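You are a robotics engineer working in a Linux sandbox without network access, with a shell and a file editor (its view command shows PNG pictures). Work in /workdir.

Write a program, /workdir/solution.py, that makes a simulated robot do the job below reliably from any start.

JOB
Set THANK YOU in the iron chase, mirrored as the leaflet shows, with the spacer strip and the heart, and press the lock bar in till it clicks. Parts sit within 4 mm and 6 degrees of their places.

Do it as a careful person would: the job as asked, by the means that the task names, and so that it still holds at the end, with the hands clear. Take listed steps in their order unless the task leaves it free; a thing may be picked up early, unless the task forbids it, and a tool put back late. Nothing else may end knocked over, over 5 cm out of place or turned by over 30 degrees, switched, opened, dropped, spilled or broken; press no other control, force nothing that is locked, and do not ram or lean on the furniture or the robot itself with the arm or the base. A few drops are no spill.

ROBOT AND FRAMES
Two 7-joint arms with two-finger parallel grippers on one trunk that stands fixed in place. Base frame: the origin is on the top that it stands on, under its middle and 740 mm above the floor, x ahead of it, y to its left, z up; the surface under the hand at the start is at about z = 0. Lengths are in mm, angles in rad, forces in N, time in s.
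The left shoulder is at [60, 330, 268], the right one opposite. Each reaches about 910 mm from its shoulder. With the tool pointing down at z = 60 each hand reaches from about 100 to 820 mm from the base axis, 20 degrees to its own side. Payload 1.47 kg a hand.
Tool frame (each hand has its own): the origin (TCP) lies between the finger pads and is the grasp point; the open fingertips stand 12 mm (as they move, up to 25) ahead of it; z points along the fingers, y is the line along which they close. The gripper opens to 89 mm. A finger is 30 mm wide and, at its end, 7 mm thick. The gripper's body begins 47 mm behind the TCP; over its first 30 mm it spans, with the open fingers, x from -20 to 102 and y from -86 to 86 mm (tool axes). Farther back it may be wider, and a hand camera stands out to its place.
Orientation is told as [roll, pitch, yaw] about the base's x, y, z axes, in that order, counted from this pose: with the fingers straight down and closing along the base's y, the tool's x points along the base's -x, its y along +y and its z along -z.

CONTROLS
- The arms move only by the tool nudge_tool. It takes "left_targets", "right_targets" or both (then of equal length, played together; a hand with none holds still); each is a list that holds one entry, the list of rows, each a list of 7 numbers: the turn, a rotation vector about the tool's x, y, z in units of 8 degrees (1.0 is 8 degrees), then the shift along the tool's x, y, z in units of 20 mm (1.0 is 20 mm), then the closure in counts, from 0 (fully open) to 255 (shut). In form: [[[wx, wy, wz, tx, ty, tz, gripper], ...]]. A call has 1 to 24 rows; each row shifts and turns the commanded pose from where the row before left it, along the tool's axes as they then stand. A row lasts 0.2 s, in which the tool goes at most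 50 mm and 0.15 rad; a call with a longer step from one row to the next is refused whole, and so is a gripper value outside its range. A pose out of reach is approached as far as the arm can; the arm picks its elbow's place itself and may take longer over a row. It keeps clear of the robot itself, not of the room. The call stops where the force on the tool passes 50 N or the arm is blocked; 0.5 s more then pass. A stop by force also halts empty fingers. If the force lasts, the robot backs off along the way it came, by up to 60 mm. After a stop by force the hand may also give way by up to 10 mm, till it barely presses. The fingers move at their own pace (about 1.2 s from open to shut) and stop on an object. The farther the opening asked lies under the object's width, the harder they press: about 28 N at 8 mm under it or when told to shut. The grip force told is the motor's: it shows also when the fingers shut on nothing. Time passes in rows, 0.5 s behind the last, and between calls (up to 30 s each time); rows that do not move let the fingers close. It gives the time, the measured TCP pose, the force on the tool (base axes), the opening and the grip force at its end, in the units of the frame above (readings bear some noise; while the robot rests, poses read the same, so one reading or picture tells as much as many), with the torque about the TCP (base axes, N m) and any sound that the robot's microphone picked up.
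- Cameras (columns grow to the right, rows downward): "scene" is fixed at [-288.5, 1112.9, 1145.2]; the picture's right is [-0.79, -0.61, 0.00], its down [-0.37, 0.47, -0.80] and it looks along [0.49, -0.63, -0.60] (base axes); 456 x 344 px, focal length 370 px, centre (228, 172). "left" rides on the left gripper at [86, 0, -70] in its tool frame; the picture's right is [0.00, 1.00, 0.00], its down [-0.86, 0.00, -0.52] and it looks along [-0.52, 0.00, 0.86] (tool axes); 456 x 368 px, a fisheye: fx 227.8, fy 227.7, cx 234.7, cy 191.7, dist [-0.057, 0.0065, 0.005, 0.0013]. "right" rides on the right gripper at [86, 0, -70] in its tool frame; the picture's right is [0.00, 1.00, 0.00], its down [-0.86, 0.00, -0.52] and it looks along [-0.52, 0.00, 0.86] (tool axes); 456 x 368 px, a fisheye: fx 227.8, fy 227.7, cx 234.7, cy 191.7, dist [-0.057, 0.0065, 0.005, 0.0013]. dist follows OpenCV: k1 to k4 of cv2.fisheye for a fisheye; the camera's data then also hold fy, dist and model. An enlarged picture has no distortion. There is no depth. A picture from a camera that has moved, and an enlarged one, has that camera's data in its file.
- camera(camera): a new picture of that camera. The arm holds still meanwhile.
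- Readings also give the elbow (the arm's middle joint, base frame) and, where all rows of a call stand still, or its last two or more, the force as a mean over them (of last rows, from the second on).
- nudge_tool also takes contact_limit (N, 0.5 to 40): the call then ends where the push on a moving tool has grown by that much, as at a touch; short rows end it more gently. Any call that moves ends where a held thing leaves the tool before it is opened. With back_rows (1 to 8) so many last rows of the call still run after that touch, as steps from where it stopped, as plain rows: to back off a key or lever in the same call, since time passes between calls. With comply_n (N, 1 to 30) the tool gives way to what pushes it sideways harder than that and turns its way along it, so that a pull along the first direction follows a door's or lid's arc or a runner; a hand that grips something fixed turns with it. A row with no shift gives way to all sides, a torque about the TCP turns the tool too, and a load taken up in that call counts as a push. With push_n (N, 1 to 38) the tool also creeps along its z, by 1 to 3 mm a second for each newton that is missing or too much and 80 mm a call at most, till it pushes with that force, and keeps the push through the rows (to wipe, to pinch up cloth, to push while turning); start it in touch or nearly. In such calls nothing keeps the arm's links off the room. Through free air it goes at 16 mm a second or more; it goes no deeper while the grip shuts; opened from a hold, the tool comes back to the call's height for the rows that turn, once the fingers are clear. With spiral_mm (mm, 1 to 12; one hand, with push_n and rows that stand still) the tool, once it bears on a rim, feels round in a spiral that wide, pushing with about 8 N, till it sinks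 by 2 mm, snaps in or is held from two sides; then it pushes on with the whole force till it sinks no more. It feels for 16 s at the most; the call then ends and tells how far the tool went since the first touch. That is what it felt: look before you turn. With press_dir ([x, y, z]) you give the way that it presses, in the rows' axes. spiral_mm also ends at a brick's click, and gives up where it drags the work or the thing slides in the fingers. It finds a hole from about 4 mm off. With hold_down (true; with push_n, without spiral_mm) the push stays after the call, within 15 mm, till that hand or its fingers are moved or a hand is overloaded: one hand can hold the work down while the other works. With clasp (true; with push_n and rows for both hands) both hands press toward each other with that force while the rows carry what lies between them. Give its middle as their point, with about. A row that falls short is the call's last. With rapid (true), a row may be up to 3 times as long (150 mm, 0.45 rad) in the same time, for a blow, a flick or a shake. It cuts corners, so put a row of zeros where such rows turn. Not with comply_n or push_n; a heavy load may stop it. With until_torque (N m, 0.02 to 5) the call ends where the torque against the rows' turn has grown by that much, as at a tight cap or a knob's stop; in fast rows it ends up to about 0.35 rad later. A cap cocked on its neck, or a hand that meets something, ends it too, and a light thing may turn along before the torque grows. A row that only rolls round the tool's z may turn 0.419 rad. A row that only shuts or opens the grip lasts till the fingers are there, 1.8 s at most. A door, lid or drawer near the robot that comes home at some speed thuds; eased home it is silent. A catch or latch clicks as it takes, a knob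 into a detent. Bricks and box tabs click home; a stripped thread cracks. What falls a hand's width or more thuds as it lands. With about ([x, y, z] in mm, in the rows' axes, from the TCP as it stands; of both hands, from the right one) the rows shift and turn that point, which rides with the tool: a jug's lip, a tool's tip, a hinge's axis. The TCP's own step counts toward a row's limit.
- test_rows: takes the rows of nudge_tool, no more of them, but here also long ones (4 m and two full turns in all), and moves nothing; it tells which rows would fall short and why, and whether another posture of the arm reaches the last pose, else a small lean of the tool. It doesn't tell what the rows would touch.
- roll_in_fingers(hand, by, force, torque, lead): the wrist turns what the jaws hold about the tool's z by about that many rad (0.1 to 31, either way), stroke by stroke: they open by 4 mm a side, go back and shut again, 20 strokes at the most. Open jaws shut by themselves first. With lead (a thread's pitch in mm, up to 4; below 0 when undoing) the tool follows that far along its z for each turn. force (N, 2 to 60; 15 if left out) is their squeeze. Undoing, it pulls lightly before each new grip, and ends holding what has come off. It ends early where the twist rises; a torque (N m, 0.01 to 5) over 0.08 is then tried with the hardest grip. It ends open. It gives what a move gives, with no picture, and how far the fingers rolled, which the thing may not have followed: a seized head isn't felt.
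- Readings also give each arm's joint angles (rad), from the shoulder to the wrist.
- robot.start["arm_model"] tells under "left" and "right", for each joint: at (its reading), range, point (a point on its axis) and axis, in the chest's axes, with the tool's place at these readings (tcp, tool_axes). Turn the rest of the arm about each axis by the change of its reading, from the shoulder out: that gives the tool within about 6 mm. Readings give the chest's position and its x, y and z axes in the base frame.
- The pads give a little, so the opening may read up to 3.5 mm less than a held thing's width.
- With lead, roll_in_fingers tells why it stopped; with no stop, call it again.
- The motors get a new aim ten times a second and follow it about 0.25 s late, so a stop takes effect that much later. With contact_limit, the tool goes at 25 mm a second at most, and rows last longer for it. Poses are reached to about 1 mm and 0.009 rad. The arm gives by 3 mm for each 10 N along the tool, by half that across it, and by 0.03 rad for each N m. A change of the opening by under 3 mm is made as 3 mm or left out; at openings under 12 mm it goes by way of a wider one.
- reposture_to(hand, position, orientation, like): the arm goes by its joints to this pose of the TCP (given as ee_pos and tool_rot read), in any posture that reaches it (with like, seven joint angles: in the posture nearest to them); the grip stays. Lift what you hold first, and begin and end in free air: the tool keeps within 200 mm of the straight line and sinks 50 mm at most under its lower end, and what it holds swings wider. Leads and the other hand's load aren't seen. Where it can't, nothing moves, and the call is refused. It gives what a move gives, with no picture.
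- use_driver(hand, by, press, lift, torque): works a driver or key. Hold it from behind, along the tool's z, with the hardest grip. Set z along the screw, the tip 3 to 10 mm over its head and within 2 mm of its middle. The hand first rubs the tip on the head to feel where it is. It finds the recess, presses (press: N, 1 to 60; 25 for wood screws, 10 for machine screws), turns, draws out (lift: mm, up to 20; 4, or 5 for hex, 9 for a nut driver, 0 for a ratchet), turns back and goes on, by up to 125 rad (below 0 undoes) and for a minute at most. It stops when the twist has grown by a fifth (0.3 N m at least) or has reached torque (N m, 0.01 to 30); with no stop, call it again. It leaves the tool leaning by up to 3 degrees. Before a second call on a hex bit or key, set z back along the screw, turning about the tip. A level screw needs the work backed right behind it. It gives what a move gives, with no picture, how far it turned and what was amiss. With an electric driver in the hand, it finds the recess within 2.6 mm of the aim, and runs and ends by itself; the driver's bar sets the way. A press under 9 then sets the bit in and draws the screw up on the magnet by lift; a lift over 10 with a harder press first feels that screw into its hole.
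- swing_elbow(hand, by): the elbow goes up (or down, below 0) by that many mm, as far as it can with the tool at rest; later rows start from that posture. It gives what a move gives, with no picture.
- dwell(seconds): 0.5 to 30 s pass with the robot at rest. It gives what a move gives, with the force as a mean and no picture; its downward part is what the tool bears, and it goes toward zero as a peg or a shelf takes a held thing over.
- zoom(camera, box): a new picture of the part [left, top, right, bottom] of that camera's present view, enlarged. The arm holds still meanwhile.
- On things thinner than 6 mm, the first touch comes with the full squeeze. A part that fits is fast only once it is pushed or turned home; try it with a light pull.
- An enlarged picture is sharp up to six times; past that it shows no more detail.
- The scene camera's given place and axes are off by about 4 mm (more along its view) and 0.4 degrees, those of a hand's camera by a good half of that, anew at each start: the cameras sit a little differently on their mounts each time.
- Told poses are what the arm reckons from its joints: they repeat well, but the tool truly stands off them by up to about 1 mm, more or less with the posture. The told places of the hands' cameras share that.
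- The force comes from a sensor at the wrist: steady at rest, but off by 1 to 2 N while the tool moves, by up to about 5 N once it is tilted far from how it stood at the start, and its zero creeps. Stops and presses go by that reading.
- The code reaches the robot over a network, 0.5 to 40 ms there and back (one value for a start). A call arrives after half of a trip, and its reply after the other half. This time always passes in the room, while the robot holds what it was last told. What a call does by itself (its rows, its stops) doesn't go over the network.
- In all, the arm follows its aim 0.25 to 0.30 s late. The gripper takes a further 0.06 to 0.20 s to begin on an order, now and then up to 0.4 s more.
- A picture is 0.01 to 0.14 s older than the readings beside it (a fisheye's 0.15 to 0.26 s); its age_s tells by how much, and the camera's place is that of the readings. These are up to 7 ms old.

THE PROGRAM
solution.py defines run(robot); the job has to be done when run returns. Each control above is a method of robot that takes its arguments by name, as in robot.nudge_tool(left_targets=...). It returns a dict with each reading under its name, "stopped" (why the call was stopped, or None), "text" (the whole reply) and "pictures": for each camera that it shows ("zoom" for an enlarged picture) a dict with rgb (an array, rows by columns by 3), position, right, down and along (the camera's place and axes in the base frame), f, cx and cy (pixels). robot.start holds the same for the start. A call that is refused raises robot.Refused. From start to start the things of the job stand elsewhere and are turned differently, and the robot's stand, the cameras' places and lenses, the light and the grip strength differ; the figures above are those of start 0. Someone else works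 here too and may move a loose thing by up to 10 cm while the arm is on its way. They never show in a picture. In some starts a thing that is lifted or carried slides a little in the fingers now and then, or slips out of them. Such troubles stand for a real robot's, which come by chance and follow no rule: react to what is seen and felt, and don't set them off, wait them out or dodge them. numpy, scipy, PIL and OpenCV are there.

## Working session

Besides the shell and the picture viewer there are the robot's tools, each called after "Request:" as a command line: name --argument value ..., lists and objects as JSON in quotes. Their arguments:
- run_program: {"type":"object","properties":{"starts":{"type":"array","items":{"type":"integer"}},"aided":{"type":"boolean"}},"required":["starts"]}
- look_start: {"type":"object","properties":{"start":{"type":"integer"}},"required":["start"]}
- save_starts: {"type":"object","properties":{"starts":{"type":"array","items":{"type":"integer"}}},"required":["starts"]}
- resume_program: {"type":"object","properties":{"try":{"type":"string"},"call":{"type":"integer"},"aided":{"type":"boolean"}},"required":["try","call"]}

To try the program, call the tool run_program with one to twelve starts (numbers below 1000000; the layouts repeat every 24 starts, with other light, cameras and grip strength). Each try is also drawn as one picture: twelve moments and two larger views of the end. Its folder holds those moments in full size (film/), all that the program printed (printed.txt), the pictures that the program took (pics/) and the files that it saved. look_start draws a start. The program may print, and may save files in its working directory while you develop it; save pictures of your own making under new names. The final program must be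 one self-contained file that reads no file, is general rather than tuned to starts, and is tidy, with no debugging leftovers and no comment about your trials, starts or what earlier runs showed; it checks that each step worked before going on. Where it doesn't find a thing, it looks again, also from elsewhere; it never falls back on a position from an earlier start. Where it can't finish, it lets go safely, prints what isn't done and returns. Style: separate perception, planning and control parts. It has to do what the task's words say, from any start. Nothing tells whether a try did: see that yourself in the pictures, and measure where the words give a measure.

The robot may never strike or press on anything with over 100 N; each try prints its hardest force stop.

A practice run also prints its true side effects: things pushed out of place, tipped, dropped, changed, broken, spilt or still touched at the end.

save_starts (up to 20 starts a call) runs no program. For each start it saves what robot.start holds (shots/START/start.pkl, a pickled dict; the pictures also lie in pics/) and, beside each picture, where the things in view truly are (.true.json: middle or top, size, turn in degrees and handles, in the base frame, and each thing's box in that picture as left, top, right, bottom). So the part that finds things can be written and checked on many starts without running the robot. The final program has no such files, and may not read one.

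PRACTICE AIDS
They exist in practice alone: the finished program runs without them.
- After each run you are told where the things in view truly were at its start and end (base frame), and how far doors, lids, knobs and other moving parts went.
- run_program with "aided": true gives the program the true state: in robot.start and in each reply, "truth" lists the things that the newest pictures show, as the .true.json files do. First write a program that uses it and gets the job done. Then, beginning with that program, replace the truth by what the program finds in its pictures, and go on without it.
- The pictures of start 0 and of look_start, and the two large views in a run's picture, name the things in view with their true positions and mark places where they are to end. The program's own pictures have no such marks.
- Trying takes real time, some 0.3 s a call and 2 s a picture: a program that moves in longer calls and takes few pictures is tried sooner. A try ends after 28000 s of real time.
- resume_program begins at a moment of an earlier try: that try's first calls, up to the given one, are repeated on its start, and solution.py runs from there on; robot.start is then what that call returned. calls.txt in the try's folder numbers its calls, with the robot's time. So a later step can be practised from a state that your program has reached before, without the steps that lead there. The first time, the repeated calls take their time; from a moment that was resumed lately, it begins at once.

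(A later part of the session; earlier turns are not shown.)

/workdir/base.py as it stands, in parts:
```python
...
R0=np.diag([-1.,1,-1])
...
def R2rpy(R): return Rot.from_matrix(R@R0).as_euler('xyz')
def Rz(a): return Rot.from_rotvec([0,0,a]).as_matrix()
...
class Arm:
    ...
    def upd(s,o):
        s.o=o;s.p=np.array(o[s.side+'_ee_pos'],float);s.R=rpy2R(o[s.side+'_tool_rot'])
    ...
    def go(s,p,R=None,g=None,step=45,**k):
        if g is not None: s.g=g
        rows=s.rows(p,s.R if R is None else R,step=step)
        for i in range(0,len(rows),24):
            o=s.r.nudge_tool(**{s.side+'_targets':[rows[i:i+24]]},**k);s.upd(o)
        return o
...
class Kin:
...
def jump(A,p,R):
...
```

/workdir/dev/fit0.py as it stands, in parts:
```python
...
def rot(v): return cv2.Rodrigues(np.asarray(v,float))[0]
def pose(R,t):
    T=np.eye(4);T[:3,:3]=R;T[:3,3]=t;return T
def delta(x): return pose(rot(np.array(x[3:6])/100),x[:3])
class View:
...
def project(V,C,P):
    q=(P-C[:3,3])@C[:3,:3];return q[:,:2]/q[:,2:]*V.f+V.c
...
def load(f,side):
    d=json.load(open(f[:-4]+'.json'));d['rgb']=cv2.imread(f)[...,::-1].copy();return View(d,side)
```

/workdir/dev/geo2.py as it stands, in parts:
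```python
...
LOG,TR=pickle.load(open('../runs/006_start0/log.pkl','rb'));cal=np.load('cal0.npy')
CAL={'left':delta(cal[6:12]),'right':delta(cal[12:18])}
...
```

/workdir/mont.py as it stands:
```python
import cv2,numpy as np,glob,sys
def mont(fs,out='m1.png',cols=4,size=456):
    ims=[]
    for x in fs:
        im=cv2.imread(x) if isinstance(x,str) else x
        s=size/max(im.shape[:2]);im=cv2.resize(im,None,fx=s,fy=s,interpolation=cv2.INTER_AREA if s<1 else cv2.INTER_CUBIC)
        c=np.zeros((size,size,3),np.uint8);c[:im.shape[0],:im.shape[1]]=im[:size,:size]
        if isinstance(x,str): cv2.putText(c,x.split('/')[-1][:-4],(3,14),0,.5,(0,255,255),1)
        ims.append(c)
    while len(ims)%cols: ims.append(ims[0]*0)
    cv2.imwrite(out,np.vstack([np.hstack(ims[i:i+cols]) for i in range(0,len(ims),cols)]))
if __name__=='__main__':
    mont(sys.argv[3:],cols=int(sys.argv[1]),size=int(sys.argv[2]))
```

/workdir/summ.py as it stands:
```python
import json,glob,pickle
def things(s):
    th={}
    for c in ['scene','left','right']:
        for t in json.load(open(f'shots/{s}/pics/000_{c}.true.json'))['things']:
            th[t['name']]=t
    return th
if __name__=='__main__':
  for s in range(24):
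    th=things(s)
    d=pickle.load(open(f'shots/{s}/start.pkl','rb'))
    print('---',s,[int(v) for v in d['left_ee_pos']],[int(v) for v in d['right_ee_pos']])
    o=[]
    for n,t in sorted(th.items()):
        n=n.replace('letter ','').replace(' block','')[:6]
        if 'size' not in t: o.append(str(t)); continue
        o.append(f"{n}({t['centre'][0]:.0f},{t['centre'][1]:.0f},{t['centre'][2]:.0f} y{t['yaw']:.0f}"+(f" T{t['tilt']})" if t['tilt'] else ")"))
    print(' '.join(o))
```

View /workdir/m1.png

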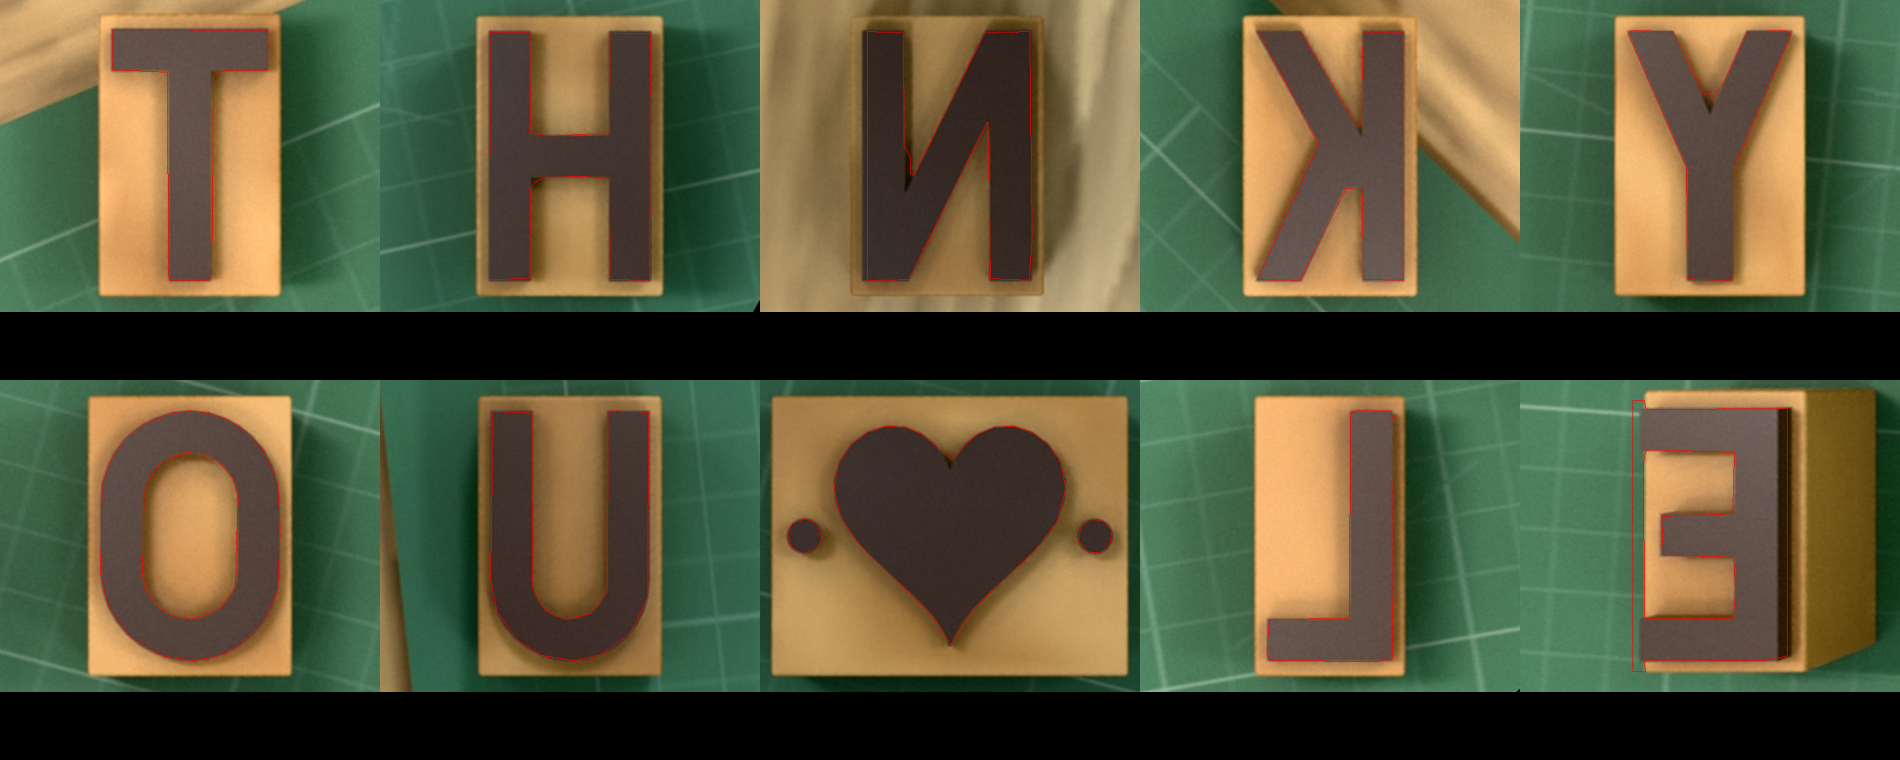

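```bash
cd /workdir; cat base.py > solution.py; cat >> solution.py <<'E'
import pickle,time
def run(robot):
    L=Arm(robot,'left');Rr=Arm(robot,'right')
    jump(Rr,[350,-400,330],Rz(np.pi)@R0)
    jump(L,[360,330,200],Rz(np.pi)@R0)
    L.go(L.p,g=110);L.go(L.p)
    first=True
    for r in (110,130,150,170,190,210,230,650,700,730):
      line=[]
      for k in range(8):
        R=Rz(np.pi+k*np.pi/4)@R0;p=np.array([60+r,330,45.])
        rows=L.rows(p,R,step=1e4,rstep=10)
        o=robot.test_rows(left_targets=[rows])
        if first or (k==0 and r==150) or (k==4 and r==190): print(o);first=False
        line.append(o['text'][:400])
      print(r,*line,sep='\n   ',file=open('reach.txt','a'))
    # precision
    for i,p in enumerate(([400,150,80],[380,170,70],[381,170,70],[381,170.5,70],[381,170.5,60])):
        R=Rz(np.pi)@R0
        for j in range(4):
            o=L.go(p,R);print(i,j,np.round(L.p-p,2),np.round(Rot.from_matrix(L.R@R.T).as_rotvec(),4),o['time_s'])
    for g,box in ((0,[130,215,200,285]),(0,[270,215,340,285]),(135,[185,205,285,305]),(255,[195,200,275,280])):
        L.go([440,150,45],g=g);L.go([440,150,45]);L.go([440,150,45])
        robot.zoom(camera='left',box=box)
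    for name,p in (('mat',[400,150]),('floor',[295,150]),('floor',[260,110]),('head',[357,110]),('head',[357,190]),('foot',[233,150]),('table',[180,150])):
        o=L.go([*L.p[:2],65]);o=L.go([*p,65],Rz(np.pi/2)@R0 if 0 else None)
        o=L.go([*p,15],contact_limit=3,step=1.5*2)
        print(name,L.p,o['left_wrist_force'],o['left_torque'])
        o=robot.nudge_tool(left_targets=[[[0,0,0,0,0,0,255]]*8],push_n=4);L.upd(o)
        print('   push',L.p,o['left_wrist_force'],o['stopped'])
    L.go([*L.p[:2],100])
E
```

```text
(no output)
```

Request:
run_program --starts '[0]'

```text
start 0: the program ran to its end; ended at 88 s after 149 calls; force stops 0; side effects: none; picture: runs/007_start0/film.png
truly, at the start (base frame, mm): iron chase middle [295.0, 150.0, 18.0], turned -90.0 degrees; letter t block middle [494.0, 337.0, 20.0], turned -112.0 degrees; letter h block middle [349.0, -5.0, 20.0], turned -102.0 degrees; letter a block middle [195.0, 473.0, 16.0], turned -158.0 degrees; letter n block middle [137.0, 35.0, 12.0], turned -172.0 degrees; letter k block middle [221.0, 561.0, 20.0], turned 134.0 degrees; letter y block middle [339.0, 359.0, 20.0], turned -84.0 degrees; letter o block middle [416.0, 303.0, 20.0], turned -75.0 degrees; letter u block middle [238.0, -94.0, 20.0], turned -6.0 degrees; heart block middle [357.0, -91.0, 20.0], turned -75.0 degrees; spacer strip middle [207.0, 305.0, 17.0], turned 158.0 degrees; lock bar middle [399.0, 413.0, 16.0], turned 89.0 degrees; letter l block middle [360.0, 510.0, 20.0], turned -100.0 degrees; green work mat middle [360.0, 150.0, 4.0], turned -90.0 degrees; letter e block middle [275.0, 370.0, 20.0], turned -86.0 degrees; wood type leaflet middle [634.0, 340.0, 133.0], turned -90.0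 degrees
truly, at the end (base frame, mm): iron chase middle [295.0, 150.0, 18.0], turned -90.0 degrees; letter t block middle [494.0, 337.0, 20.0], turned -112.0 degrees; letter h block middle [349.0, -5.0, 20.0], turned -102.0 degrees; letter a block middle [195.0, 473.0, 16.0], turned -158.0 degrees; letter n block middle [137.0, 35.0, 12.0], turned -172.0 degrees; letter k block middle [221.0, 561.0, 20.0], turned 134.0 degrees; letter y block middle [339.0, 359.0, 20.0], turned -84.0 degrees; letter o block middle [416.0, 303.0, 20.0], turned -75.0 degrees; letter u block middle [238.0, -94.0, 20.0], turned -6.0 degrees; heart block middle [357.0, -91.0, 20.0], turned -75.0 degrees; spacer strip middle [207.0, 305.0, 17.0], turned 158.0 degrees; lock bar middle [399.0, 413.0, 16.0], turned 90.0 degrees; green work mat middle [360.0, 150.0, 4.0], turned -90.0 degrees; letter e block middle [275.0, 370.0, 20.0], turned -86.0 degrees; letter l block middle [360.0, 510.0, 20.0], turned -100.0 degrees
its end (1 is at the shoulder); short by 22.0 mm and 0.0 rad; another posture of the arm reaches the last pose)', 'left hand would fall short': 'row 1 (row 1: joint 2, 4 at its end (1 is at the shoulder); short by 22.0 mm and 0.0 rad; another posture of the arm reaches the last pose)', 'pictures': {}}
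{'stopped': None, 'text': 'left hand would fall short: row 1 (row 1: joint 4, 7 at its end (1 is at the shoulder); short by 17.0 mm and 0.262 rad; another posture of the arm reaches the last pose)', 'left hand would fall short': 'row 1 (row 1: joint 4, 7 at its end (1 is at the shoulder); short by 17.0 mm and 0.262 rad; another posture of the arm reaches the last pose)', 'pictures': {}}
0 0 [-1.2 -0.8  1.3] [-0.005   0.002  -0.0036] 12.4
0 1 [ 0.5  0.4 -0.1] [-0.005   0.002  -0.0016] 13.2
0 2 [-0.3 -0.6  0. ] [ 0.     -0.005   0.0056] 13.9
0 3 [ 0.2  0.4 -0.2] [ 0.01    0.002  -0.0016] 14.7
1 0 [-0.6  0.  -0.3] [-0.003   0.     -0.0016] 15.7
1 1 [ 0.4 -0.2  0.6] [-0.003   0.     -0.0016] 16.4
1 2 [-0.4  0.5 -0.3] [-0.003   0.     -0.0016] 17.2
1 3 [ 0.3 -0.4 -0.8] [0.003  0.007  0.0076] 18.0
2 0 [0.1 0.3 0.5] [-0.     -0.007  -0.0016] 18.8
2 1 [-0.3  0.5  0.2] [ 0.003   0.007  -0.0016] 19.5
2 2 [ 0.4 -0.3  0.4] [ 0.002  -0.007  -0.0016] 20.3
2 3 [ 0.2 -0.3  0.2] [-0.005   0.     -0.0016] 21.1
3 0 [-0.2 -0.1 -0.8] [-0.005   0.     -0.0016] 21.8
3 1 [-0.3 -0.1  0.1] [ 0.009  -0.002   0.0066] 22.6
3 2 [0.3 0.2 0.2] [-0.005  -0.      0.0004] 23.4
3 3 [-0.2  0.   0. ] [ 0.004   0.005  -0.0016] 24.2
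4 0 [0.2 0.4 0.2] [-0.005   0.     -0.0016] 24.9
4 1 [ 0.1 -0.7 -0.3] [-0.     -0.007  -0.0016] 25.7
4 2 [-0.3  0.  -0.2] [ 0.001   0.007  -0.0016] 26.5
4 3 [0.4 0.4 0.8] [ 0.     -0.007   0.0076] 27.2
mat [399.8 150.3  31.6] [-0.5, 0.5, 1.0] [-0.02, 0.0, -0.01]
   push [399.9 150.2  31.5] [-1.2, 0.8, 3.0] None
floor [295.5 150.4  35.8] [-0.4, -0.1, 1.2] [0.01, -0.02, -0.01]
   push [295.5 150.4  35.7] [-1.0, 0.5, 3.7] None
floor [260.2 109.8  35.9] [0.3, 0.2, 0.8] [0.03, -0.01, 0.0]
   push [260.3 109.8  35.8] [-0.7, 0.9, 3.6] None
head [356.6 109.3  50.5] [0.2, 0.1, 0.7] [-0.01, 0.0, -0.01]
   push [356.6 109.3  50.4] [-1.8, 1.4, 5.7] None
head [357.1 190.3  50.5] [-0.7, 0.1, 1.8] [0.04, 0.0, 0.0]
   push [357.1 190.3  50.5] [-2.1, 0.8, 5.8] None
foot [233.8 149.7  50.8] [-0.5, 1.4, 3.6] [0.08, 0.04, -0.03]
   push [233.7 149.6  50.7] [-0.9, 1.0, 3.7] None
table [180.1 148.7  24.1] [0.0, 1.0, 2.1] [0.01, -0.02, -0.02]
   push [180.1 148.7  24.1] [-0.6, 1.4, 4.2] None
```

```bash
cd /workdir; d=$(ls -d runs/* | tail -1); head -c 2500 $d/printed.txt; cut -c1-230 $d/reach.txt | sed 's/left hand//; s/the arm//g; s/another posture/AP/' | head -100 | cut -c1-200 | awk 'length<8 || NR%9==2 || NR%9==4 || NR%9==6'; python3 mont.py 4 456 $d/pics/*zoom.png
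```

```text
jump [ 350 -400  330] [-0.24 -0.62  0.    2.3  -0.    1.46 -0.24] got [-0.211, -0.62, -0.019, 2.299, -0.01, 1.461, -0.222] [ 349.1 -400.1  330.2] 3.0 None
jump [360 330 200] [-0.   -0.57  0.    2.64 -0.    1.07 -0.  ] got [0.014, -0.569, -0.01, 2.641, -0.012, 1.068, 0.014] [360.4 329.9 199.7] 6.7 None
{'stopped': None, 'text': 'left hand would fall short: row 1 (row 1: joint 2, 4 at its end (1 is at the shoulder); short by 57.0 mm and 0.0 rad; no clear posture reaches the last pose from here; it does with the tool turned by [0.0, 0.262, 0.0] rad about the base axes)', 'left hand would fall short': 'row 1 (row 1: joint 2, 4 at its end (1 is at the shoulder); short by 57.0 mm and 0.0 rad; no clear posture reaches the last pose from here; it does with the tool turned by [0.0, 0.262, 0.0] rad about the base axes)', 'pictures': {}}
{'stopped': None, 'text': 'left hand would fall short: row 1 (row 1: joint 2, 4 at its end (1 is at the shoulder); short by 22.0 mm and 0.0 rad; another posture of the arm reaches the last pose)', 'left hand would fall short': 'row 1 (row 1: joint 2, 4 at its end (1 is at the shoulder); short by 22.0 mm and 0.0 rad; another posture of the arm reaches the last pose)', 'pictures': {}}
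{'stopped': None, 'text': 'left hand would fall short: row 1 (row 1: joint 4, 7 at its end (1 is at the shoulder); short by 17.0 mm and 0.262 rad; another posture of the arm reaches the last pose)', 'left hand would fall short': 'row 1 (row 1: joint 4, 7 at its end (1 is at the shoulder); short by 17.0 mm and 0.262 rad; another posture of the arm reaches the last pose)', 'pictures': {}}
0 0 [-1.2 -0.8  1.3] [-0.005   0.002  -0.0036] 12.4
0 1 [ 0.5  0.4 -0.1] [-0.005   0.002  -0.0016] 13.2
0 2 [-0.3 -0.6  0. ] [ 0.     -0.005   0.0056] 13.9
0 3 [ 0.2  0.4 -0.2] [ 0.01    0.002  -0.0016] 14.7
1 0 [-0.6  0.  -0.3] [-0.003   0.     -0.0016] 15.7
1 1 [ 0.4 -0.2  0.6] [-0.003   0.     -0.0016] 16.4
1 2 [-0.4  0.5 -0.3] [-0.003   0.     -0.0016] 17.2
1 3 [ 0.3 -0.4 -0.8] [0.003  0.007  0.0076] 18.0
2 0 [0.1 0.3 0.5] [-0.     -0.007  -0.0016] 18.8
2 1 [-0.3  0.5  0.2] [ 0.003   0.007  -0.0016] 19.5
2 2 [ 0.4 -0.3  0.4] [ 0.002  -0.007  -0.0016] 20.3
2 3 [ 0.2 -0.3  0.2] [-0.005   0.     -0.0016] 21.1
3 0 [-0.2 -0.1 -0.8] [-0.005   0.     -0.0016] 21.8
3 1 [-0.3 -0.1  0.1] [ 0.009  -0.002   0.0066] 22.6
3 2 [0.3 0.2 0.2] [-0.005  -0.      0.0004] 23.4
3 3 [-0.2  0.   0. ] [ 0.004   0.005  -0.0016] 24.2
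4 0 [0.2 0.4 0.2] [-0.005   0.     -0.0016] 24.9
4 1 [ 0.1 -0.110
    would fall short: row 1 (row 1: joint 2, 4 at its end (1 is at the shoulder); short by 57.0 mm and 0.0 rad; no clear posture reaches the last pose from here; it does with the tool turned by [0.0, 
    would fall short: row 1 (row 1: joint 2, 4 at its end (1 is at the shoulder); short by 56.0 mm and 0.349 rad; no clear posture reaches the last pose from here)
    would fall short: row 1 (row 1: joint 4, 7 at its end (1 is at the shoulder); short by 65.0 mm and 0.82 rad; no clear posture reaches the last pose from here)
130
    would fall short: row 1 (row 1: joint 2, 4 at its end (1 is at the shoulder); short by 40.0 mm and 0.0 rad; AP of  reaches the last pose)
    would fall short: row 1 (row 1: joint 2, 4 at its end (1 is at the shoulder); short by 39.0 mm and 0.262 rad; no clear posture reaches the last pose from here; it does with the tool turned by [0.0
    would fall short: row 1 (row 1: joint 4, 7 at its end (1 is at the shoulder); short by 54.0 mm and 0.716 rad; no clear posture reaches the last pose from here; it does with the tool turned by [0.0
150
    would fall short: row 1 (row 1: joint 2, 4 at its end (1 is at the shoulder); short by 22.0 mm and 0.0 rad; AP of  reaches the last pose)
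    would fall short: row 1 (row 1: joint 2, 4 at its end (1 is at the shoulder); short by 21.0 mm and 0.14 rad; no clear posture reaches the last pose from here; it does with the tool turned by [0.0,
    would fall short: row 1 (row 1: joint 4, 7 at its end (1 is at the shoulder); short by 43.0 mm and 0.611 rad; no clear posture reaches the last pose from here; it does with the tool turned by [-0.
170
    would fall short: row 1 (row 1: joint 4 at its end (1 is at the shoulder); short by 9.0 mm and 0.0 rad; AP of  reaches the last pose)
    would fall short: row 1 (row 1: joint 4 at its end (1 is at the shoulder); short by 6.0 mm and 0.052 rad; AP of  reaches the last pose)
    would fall short: row 1 (row 1: joint 4, 7 at its end (1 is at the shoulder); short by 31.0 mm and 0.454 rad; no clear posture reaches the last pose from here; it does with the tool turned by [-0.
190
   every row is in reach
   every row is in reach
    would fall short: row 1 (row 1: joint 4, 7 at its end (1 is at the shoulder); short by 17.0 mm and 0.262 rad; AP of  reaches the last pose)
210
   every row is in reach
   every row is in reach
   every row is in reach
230
   every row is in reach
   every row is in reach
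   every row is in reach
650
   every row is in reach
   every row is in reach
   every row is in reach
700
   every row is in reach
   every row is in reach
   every row is in reach
730
    would fall short: row 1 (row 1:  is stretched; short by 6.0 mm and 0.0 rad; no clear posture reaches the last pose from here; it does with the tool turned by [0.0, -0.262, 0.0] rad about the base 
    would fall short: row 1 (row 1:  is stretched; short by 6.0 mm and 0.017 rad; no clear posture reaches the last pose from here; it does with the tool turned by [0.0, -0.262, 0.0] rad about the bas
    would fall short: row 1 (row 1: joint 7 at its end (1 is at the shoulder); short by 6.0 mm and 0.035 rad; no clear posture reaches the last pose from here; it does with the tool turned by [0.0, -0
```

View /workdir/m1.png

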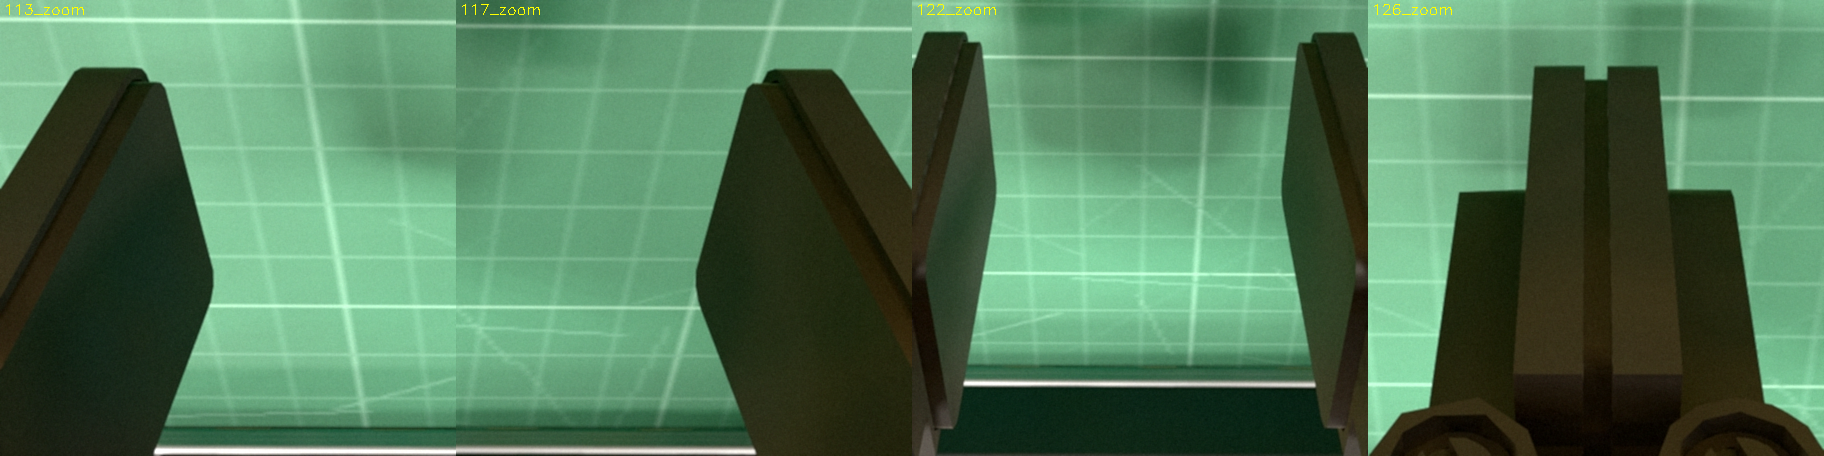

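```bash
cd /workdir; d=$(ls -d runs/* | tail -1); python3 - <<E
import re
for l in open('$d/reach.txt'):
    l=l.strip()
    if l.isdigit(): print('\n',l,end=': ')
    elif 'every row' in l: print('OK',end=' ')
    elif 'another posture' in l: print('AP',end=' ')
    elif 'it does with' in l: print('ln',end=' ')
    else: print('--',end=' ')
E
echo; python3 - <<'E'
import numpy as np
from summ import things
# distances of each part from both arm bases
for s in range(24):
    th=things(s);o=[]
    for n,t in sorted(th.items()):
        if not any(k in n for k in('block','chase','spacer','lock bar')) or ' e ' in n or ' l ' in n: continue
        x,y=t['centre'][:2];l=np.hypot(x-60,y-330);r=np.hypot(x-60,y+330);m=(260,650) if 'chase' in n else (200,700)
        a=('L' if m[0]<l<m[1] else '')+('R' if m[0]<r<m[1] else '')
        if a!='LR' and ('chase' in n or not a): o.append(f"{n.replace('letter ','')[:6]}:{a}({l:.0f},{r:.0f})")
    print(s,*o)
E
```

```text
 110: ln -- -- -- -- -- -- -- 
 130: AP AP ln AP ln AP ln AP 
 150: AP AP ln AP ln AP ln AP 
 170: AP AP AP AP ln AP AP AP 
 190: OK OK OK OK AP OK OK OK 
 210: OK OK OK OK OK OK OK OK 
 230: OK OK OK OK OK OK OK OK 
 650: OK OK OK OK OK OK OK OK 
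 700: OK OK OK OK OK OK OK OK 
 730: ln ln ln ln ln ln ln ln 
0 a bloc:(197,814)
1
2 iron c:R(240,492) spacer:(195,815)
3 o bloc:(154,713)
4
5
6 iron c:(833,191)
7 u bloc:(704,169) spacer:(135,756)
8
9 o bloc:(190,821)
10 k bloc:(151,742) u bloc:(751,176)
11 k bloc:(148,744) u bloc:(739,135)
12 iron c:R(244,532) t bloc:(166,768)
13 iron c:(830,198) n bloc:(732,195)
14
15 o bloc:(185,734) t bloc:(177,814)
16
17 iron c:R(251,527) n bloc:(176,701) spacer:(150,757)
18 iron c:R(252,511) y bloc:(168,768)
19 o bloc:(197,834)
20
21 iron c:R(173,540) t bloc:(136,754)
22
23 k bloc:(197,815) spacer:(151,730)
```

```bash
cd /workdir/dev; cat > geo4.py <<'E'
from geo2 import *
import scipy.ndimage as nd
T=pose(rot([0,0,-np.pi/2]),[295,150,8])@delta(cal)
ims=[];k=12
def rect(V,xs,ys,z):
    C=np.linalg.inv(T)@V.T@CAL[V.side];gx,gy=np.meshgrid(xs,ys)
    uv=project(V,C,np.c_[gx.ravel(),gy.ravel(),np.full(gx.size,z)]).astype(np.float32).reshape(*gx.shape,2)
    return cv2.remap(V.rgb,uv[...,0],uv[...,1],cv2.INTER_CUBIC)
for i,sx,sy in ((5,-1,1),(6,1,1),(10,1,1),(11,1,-1),(14,1,-1),(15,-1,-1),(19,-1,-1),(20,-1,1)):
    V=load(f'../runs/005_start0/pics/{i:03d}_zoom.png','left')
    xs=sx*np.arange(60,90,1/k);ys=sy*np.arange(44,74,1/k)
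    im=rect(V,xs,ys,18.5);g=np.sqrt(im.astype(float).mean(2))
    px=g[(abs(ys)>58)&(abs(ys)<65)].mean(0);py=g[:,(abs(xs)>63)&(abs(xs)<69)].mean(1)
    m=(abs(xs)>68)&(abs(xs)<75);gr=abs(xs[m][px[m].argmin()])
    d=np.gradient(nd.gaussian_filter1d(px,1));m=(abs(xs)>81)&(abs(xs)<87);out=abs(xs[m][d[m].argmax()])
    print(i,'groove',round(gr,2),'outer',round(out,2),'wall',round(out-gr,2))
    im=(255*(im/255.)**.5).astype(np.uint8)[...,::-1].copy()
    for a in range(0,360,12): cv2.line(im,(a,0),(a,8 if a%60 else 16),(0,0,255));cv2.line(im,(0,a),(8 if a%60 else 16,a),(0,0,255))
    ims.append(im)
mont(ims,'../m1.png',4,360)
V=[View(z,s) for n,s,z,p,R in LOG if n=='chase'][3]
xs=np.arange(-35,35,.05);p=rect(V,xs,np.arange(58,66,.5),19)[...,0].mean(0);m=p>(p.max()+p.min())/2;print('label x',xs[m][[0,-1]])
ys=np.arange(52,72,.05);p=rect(V,np.arange(-24,-17,.5),ys,19)[...,0].mean(1);m=p>(p.max()+p.min())/2;print('label y',ys[m][[0,-1]])
E
python3 -W ignore geo4.py
```

```text
5 groove 71.17 outer 83.75 wall 12.58
6 groove 71.5 outer 84.17 wall 12.67
10 groove 71.0 outer 83.58 wall 12.58
11 groove 71.08 outer 83.58 wall 12.5
14 groove 71.08 outer 83.67 wall 12.58
15 groove 71.58 outer 84.25 wall 12.67
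19 groove 71.08 outer 83.67 wall 12.58
20 groove 71.5 outer 84.08 wall 12.58
label x [-26.8   26.05]
label y [56.95 66.75]
```

View /workdir/m1.png

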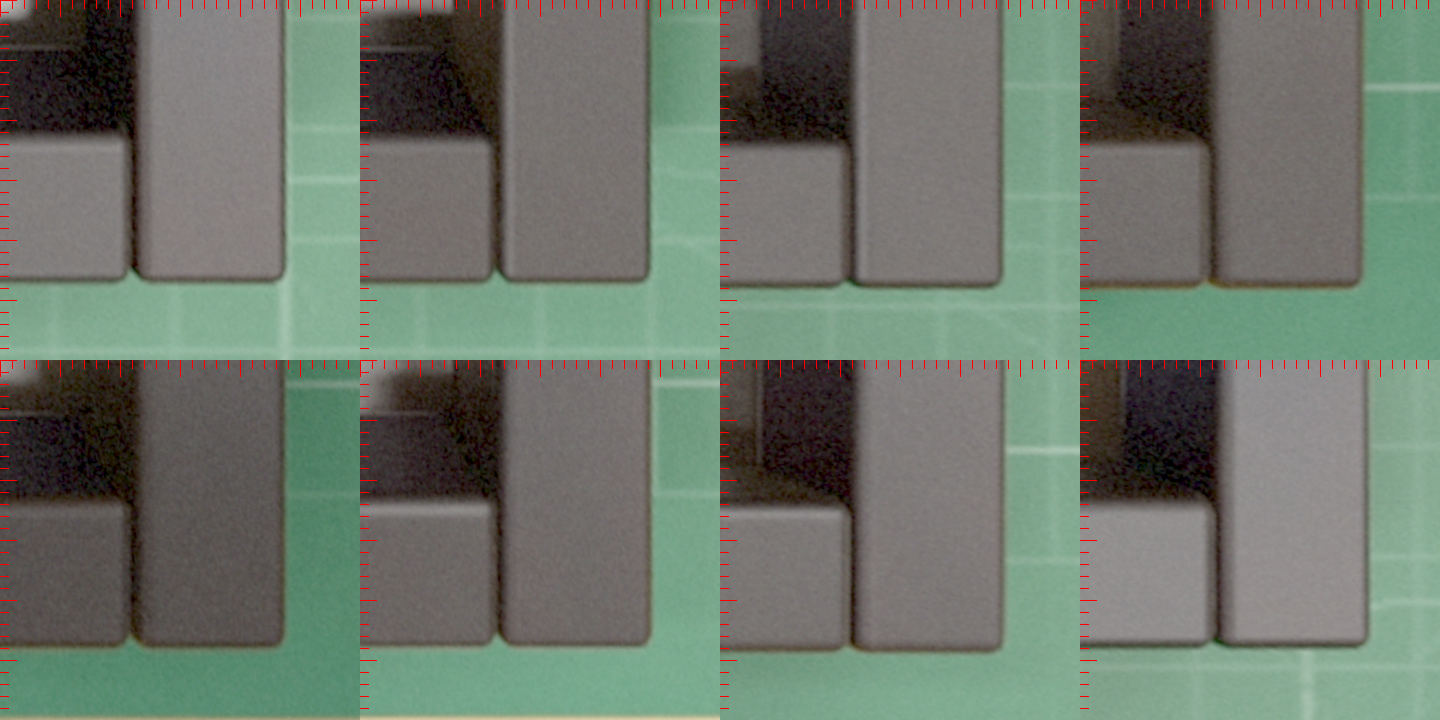

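```bash
cd /workdir; cat > dev/kin1.py <<'E'
def turn_about(axis,a):
    K=np.array([[0,-axis[2],axis[1]],[axis[2],0,-axis[0]],[-axis[1],axis[0],0]])
    return np.eye(3)+np.sin(a)[:,None,None]*K+(1-np.cos(a))[:,None,None]*(K@K)
def bfk(K,q):
    n=len(q);R=np.tile(np.eye(3),(n,1,1));p=np.tile(K.P[0],(n,1));P=[];A=[]
    for i in range(7):
        if i: p=p+R@(K.P[i]-K.P[i-1])
        P.append(p);A.append(R@K.A[i]);R=R@turn_about(K.A[i],q[:,i])
    return p+R@(K.tcp-K.P[6]),R@K.Rt,np.stack(P,1),np.stack(A,1)
def bik(K,p,R,q):
    q=q.copy();mid=K.lim.mean(1);half=(K.lim[:,1]-K.lim[:,0])/2
    for i in range(120):
        t,Q,P,A=bfk(K,q);e=np.c_[(p-t)/300,Rot.from_matrix(R@Q.transpose(0,2,1)).as_rotvec()]
        J=np.concatenate([np.cross(A,t[:,None]-P)/300,A],2).transpose(0,2,1)
        Ji=J.transpose(0,2,1)@np.linalg.inv(J@J.transpose(0,2,1)+1e-3*np.eye(6))
        m=half-abs(q-mid);push=-np.sign(q-mid)*np.clip(.35-m,0,.3)*(i<110)
        dq=push+(Ji@(e-(J@push[...,None])[...,0])[...,None])[...,0]
        q+=dq*np.minimum(1,.3/abs(dq).max(1))[:,None]
        q=mid+(q-mid+np.pi)%(2*np.pi)-np.pi
    return q,abs(e).max(1),(half-abs(q-mid)).min(1),P
E
cat base.py dev/kin1.py > solution.py; cat >> solution.py <<'E'
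def run(robot):
    L=Arm(robot,'left');Rr=Arm(robot,'right')
    jump(L,[400,150,120],Rz(np.pi)@R0)
    p0=np.array([400,150,120.]);R=Rz(np.pi)@R0;c=p0.copy()
    def mv(d,n=1):
        nonlocal c
        d=np.array(d,float);c=c+d
        o=robot.nudge_tool(left_targets=[[[0,0,0,*[float(v) for v in R.T@d/20/n],0]]*n]);L.upd(o)
        return np.r_[np.round(L.p-c,1),np.round(Rot.from_matrix(L.R@R.T).as_rotvec()*1000)]
    for i in range(3):
        print('down',mv([0,0,-30]),'down',mv([0,0,-10]),'down',mv([0,0,-10],4),'side',mv([2,0,0]),'side',mv([0,2,0]),'up',mv([-2,-2,50]))
    for d in ([1,0,0],[0,1,0],[-1,0,0],[0,-1,0]):
        print('shift',mv(d),'down',mv([0,0,-10]),'down',mv([0,0,-10]),'up',mv([0,0,20]))
    for i in range(8): print('tiny',mv([.2,0,0]))
    jump(L,[160,630,330],Rz(-np.pi/2)@R0)
    K=Kin(robot.start['arm_model']['right'],np.array([0,0,268.]))
    rng=np.random.default_rng(0)
    for r,k in ((135,0),(150,1),(170,2),(150,7),(190,4)):
        jump(Rr,[360,-330,250],Rz(np.pi)@R0);Rr.go(Rr.p,g=100)
        R=Rz(np.pi+k*np.pi/4)@R0;p=np.array([60+r,-330,45.])
        seeds=rng.uniform(K.lim[:,0],K.lim[:,1],(150,7));seeds[:,0]=rng.uniform(-1.5,1.5,150);seeds[:,2]*=.5
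        q,e,m,P=bik(K,p,R,seeds);ok=(e<1e-3)&(m>.05)&(P[:,3,2]>400)
        print(r,k,ok.sum());idx=[i for i in np.argsort(-P[:,3,2]) if ok[i]]
        for i in idx[::max(1,len(idx)//4)]: print('    ',np.round(q[i],2),round(m[i],2),np.round(P[i,3]))
        for i in idx[:1]:
            ph=p+[30,0,110];qh=bik(K,ph,R,q[i:i+1])[0][0]
            try: o=robot.reposture_to(hand='right',position=ph.tolist(),orientation=R2rpy(R).tolist(),like=qh.tolist());Rr.upd(o)
            except robot.Refused as x: print('refused',x);continue
            print('  want',np.round(qh,2),'got',o['right_joint angles'],o['time_s'])
            o=Rr.go(p,R);print('  down',o['right_joint angles'],np.round(Rr.p-p,1),o['stopped'],[v for k,v in o.items() if 'reach' in k])
            robot.camera(camera='scene')
            o=Rr.go(ph,R)
E
```

```text
(no output)
```

Request:
run_program --starts '[4]'

```text
start 4: the program ran to its end; ended at 92 s after 71 calls; force stops 0; side effects: none; picture: runs/008_start4/film.png
truly, at the start (base frame, mm): iron chase middle [234.0, 99.0, 18.0], turned -90.0 degrees; letter t block middle [230.0, 232.0, 20.0], turned 128.0 degrees; letter h block middle [371.0, -164.0, 20.0], turned -32.0 degrees; letter a block middle [195.0, 310.0, 18.0], turned -43.0 degrees; letter n block middle [304.0, -57.0, 20.0], turned -38.0 degrees; letter k block middle [440.0, 378.0, 20.0], turned -59.0 degrees; letter y block middle [366.0, 250.0, 20.0], turned -138.0 degrees; letter o block middle [383.0, 92.0, 20.0], turned -69.0 degrees; heart block middle [537.0, -44.0, 16.0], turned -61.0 degrees; spacer strip middle [492.0, 207.0, 17.0], turned 89.0 degrees; lock bar middle [432.0, 484.0, 16.0], turned 109.0 degrees; letter l block middle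 [353.0, 427.0, 20.0], turned -99.0 degrees; green work mat middle [356.0, 67.0, 4.0], turned -90.0 degrees; wood type leaflet middle [626.0, 247.0, 133.0], turned -91.0 degrees; letter e block middle [270.0, 286.0, 20.0], turned -85.0 degrees; receipt printer plug middle [820.0, -120.0, 186.0], turned 90.0 degrees
truly, at the end (base frame, mm): iron chase middle [234.0, 99.0, 18.0], turned -90.0 degrees; letter t block middle [230.0, 232.0, 20.0], turned 128.0 degrees; letter h block middle [371.0, -164.0, 20.0], turned -32.0 degrees; letter a block middle [195.0, 310.0, 18.0], turned -43.0 degrees; letter n block middle [304.0, -57.0, 20.0], turned -38.0 degrees; letter k block middle [440.0, 378.0, 20.0], turned -59.0 degrees; letter y block middle [366.0, 250.0, 20.0], turned -138.0 degrees; letter o block middle [383.0, 92.0, 20.0], turned -69.0 degrees; letter u block middle [193.0, -470.0, 12.0], turned 18.0 degrees; heart block middle [537.0, -44.0, 16.0], turned -61.0 degrees; spacer strip middle [492.0, 207.0, 17.0], turned 89.0 degrees; lock bar middle [432.0, 484.0, 16.0], turned 109.0 degrees; letter l block middle [353.0, 427.0, 20.0], turned -99.0 degrees; green work mat middle [356.0, 67.0, 4.0], turned -90.0 degrees
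2.27 -0.68 -2.73] 0.2 [  89. -473.  527.]
     [-1.69  0.58  2.06  2.96  2.27 -0.68 -2.73] 0.2 [  90. -474.  527.]
  want [-2.39  0.47  2.6   2.65  2.84 -0.92  2.8 ] got [-2.395, 0.473, 2.601, 2.651, 2.847, -0.92, 2.793] 51.6
  down [-2.346, 0.209, 2.487, 2.855, 2.852, -0.476, 2.768] [-0.2 -0.9  0.1] None []
jump [ 360 -330  250] [-0.   -0.61  0.    2.52  0.    1.23 -0.  ] got [-0.003, -0.611, 0.002, 2.522, 0.002, 1.227, -0.007] [ 360.2 -330.   249.9] 60.3 None
170 2 34
     [-1.22 -0.24  1.03  2.81 -2.7  -0.5   0.98] 0.35 [  88. -274.  559.]
     [ 1.22 -0.24 -1.03  2.81  2.7  -0.5   2.16] 0.35 [  88. -386.  559.]
     [ 1.92  0.24 -2.11  2.81 -2.7  -0.5   0.98] 0.35 [  88. -274.  559.]
     [-1.35 -0.32  1.11  2.83 -2.56 -0.53  0.79] 0.33 [  91. -252.  554.]
     [-1.62 -0.71  1.24  2.92 -2.11 -0.8   0.24] 0.24 [ 118. -154.  501.]
  want [-1.08 -0.5   0.8   2.6  -2.7  -0.95  0.96] got [-1.077, -0.504, 0.789, 2.604, -2.704, -0.956, 0.955] 65.0
  down [-1.223, -0.237, 1.042, 2.806, -2.71, -0.496, 0.993] [ 0.2 -0.5 -0.3] None []
jump [ 360 -330  250] [-0.   -0.61  0.    2.52  0.    1.23 -0.  ] got [0.0, -0.609, -0.003, 2.52, 0.002, 1.232, 0.0] [ 359.9 -330.5  250.1] 71.5 None
150 7 57
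     [-0.83 -0.22  0.68  2.86 -2.83 -0.47 -2.79] 0.22 [  68. -289.  563.]
     [ 1.02 -0.27 -0.82  2.88  2.71 -0.49 -1.75] 0.28 [  70. -388.  560.]
     [ 1.03 -0.27 -0.82  2.88  2.71 -0.49 -1.74] 0.28 [  70. -388.  560.]
     [ 1.4  -0.52 -1.05  2.95  2.33 -0.64 -1.24] 0.21 [  85. -458.  536.]
     [-1.45 -0.58  1.08  2.96 -2.27 -0.68  2.73] 0.2 [  90. -186.  527.]
  want [-0.76 -0.47  0.55  2.65 -2.84 -0.92 -2.8 ] got [-0.738, -0.466, 0.534, 2.651, -2.848, -0.918, -2.789] 77.3
  down [-0.752, -0.208, 0.616, 2.857, -2.871, -0.469, -2.744] [-0.6 -0.4  0.2] None []
jump [ 360 -330  250] [-0.   -0.61  0.    2.52  0.    1.23 -0.  ] got [-0.009, -0.611, 0.003, 2.524, 0.005, 1.229, -0.005] [ 359.8 -330.7  249.7] 84.0 None
190 4 49
     [ 1.46 -0.22 -1.29  2.74  2.7  -0.51  0.57] 0.35 [ 105. -383.  557.]
     [-1.46 -0.22  1.29  2.74 -2.7  -0.51 -0.57] 0.35 [ 105. -276.  557.]
     [ 1.61 -0.48 -1.31  2.81  2.31 -0.64  1.05] 0.35 [ 116. -450.  535.]
     [ 1.4   0.95 -1.77  2.89 -1.94 -1.02 -1.45] 0.27 [ 150. -110.  448.]
     [-1.77 -1.1   1.39  2.9  -1.86 -1.16 -1.51] 0.26 [161. -88. 409.]
  want [ 1.18 -0.45 -0.91  2.54  2.7  -0.94  0.59] got [1.164, -0.45, -0.899, 2.539, 2.707, -0.941, 0.585] 89.2
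  down [1.435, -0.194, -1.276, 2.731, 2.744, -0.499, 0.518] [0.9 0.3 0.5] None []
```

```bash
cd /workdir; d=$(ls -d runs/* | tail -1); head -16 $d/printed.txt | tr -s ' '; python3 mont.py 3 600 $d/pics/*scene.png
```

```text
jump [400 150 120] [ 0.49 -0.11 0. 2.51 0. 0.75 0.49] got [0.463, -0.112, 0.024, 2.505, 0.0, 0.75, 0.485] [400.1 149.7 120.1] 3.1 None
down [-0.2 -0.3 0.4 2. -0. -2. ] down [-0.6 0. -0.4 2. -0. -2. ] down [-0.2 0.1 0.2 2. -0. -2. ] side [-0.1 0.2 0.5 2. 0. 0. ] side [-0.1 0.4 0.2 2. 0. 0. ] up [ 0.2 -0.1 -0.3 2. -3. -2. ]
down [ 0. -0.5 0. 2. -0. -1. ] down [ 0. 0.3 0.1 2. -0. -2. ] down [ 0.1 0.4 -0.6 2. -0. -2. ] side [ 0.2 0.4 0.5 2. -0. -1. ] side [ 0.1 -0.3 0.4 2. -0. -2. ] up [-0.2 0.2 0. 2. -2. -2. ]
down [-0.3 -0.3 0.3 2. 2. -2. ] down [ 0. 0.6 -0.4 2. -0. -1. ] down [-0.2 -0.3 0.3 2. -0. -2. ] side [ 0. -0.1 0.1 2. -0. -1. ] side [-0.1 0. 0.1 2. -0. -1. ] up [-0.1 0. -0.1 2. -3. -2. ]
shift [ 0.1 0. -0.2 2. 0. 0. ] down [-0.2 0.3 0.2 2. -0. -2. ] down [-0.2 0. -0.1 2. -0. -2. ] up [-0.1 -0.3 0.3 2. -2. -2. ]
shift [0. 0.2 0.1 2. 0. 0. ] down [-0.1 -0.3 0. 2. -0. -2. ] down [-0.1 0.5 0.1 2. 0. 0. ] up [-0.1 0.2 -0.1 2. -2. 0. ]
shift [-0.1 -0.4 0.2 2. -0. -2. ] down [-0.1 0.2 -0.1 2. 0. 0. ] down [ 0. -0.2 0.1 2. -0. -2. ] up [-0.3 0.4 -0.5 2. -2. -2. ]
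shift [-0.1 0.3 0.5 2. -0. -2. ] down [ 0.5 0.1 0.1 2. -0. -2. ] down [-0.4 -0.2 0.3 2. -0. -2. ] up [-0.2 -0.3 0.8 2. -2. 0. ]
tiny [-0.5 -0.4 0.5 2. -0. -2. ]
tiny [ 0.4 -0.3 0.5 2. -0. -2. ]
tiny [ 0.2 -0.3 0.4 2. -0. -2. ]
tiny [ 0. -0.3 0.4 2. -0. -2. ]
tiny [-0.2 -0.3 0.4 2. -0. -2. ]
tiny [-0.4 -0.3 0.4 2. -0. -2. ]
tiny [ 0.2 -0.2 0.2 2. -0. -2. ]
tiny [ 0.1 -0.1 0.2 2. -0. -2. ]
```

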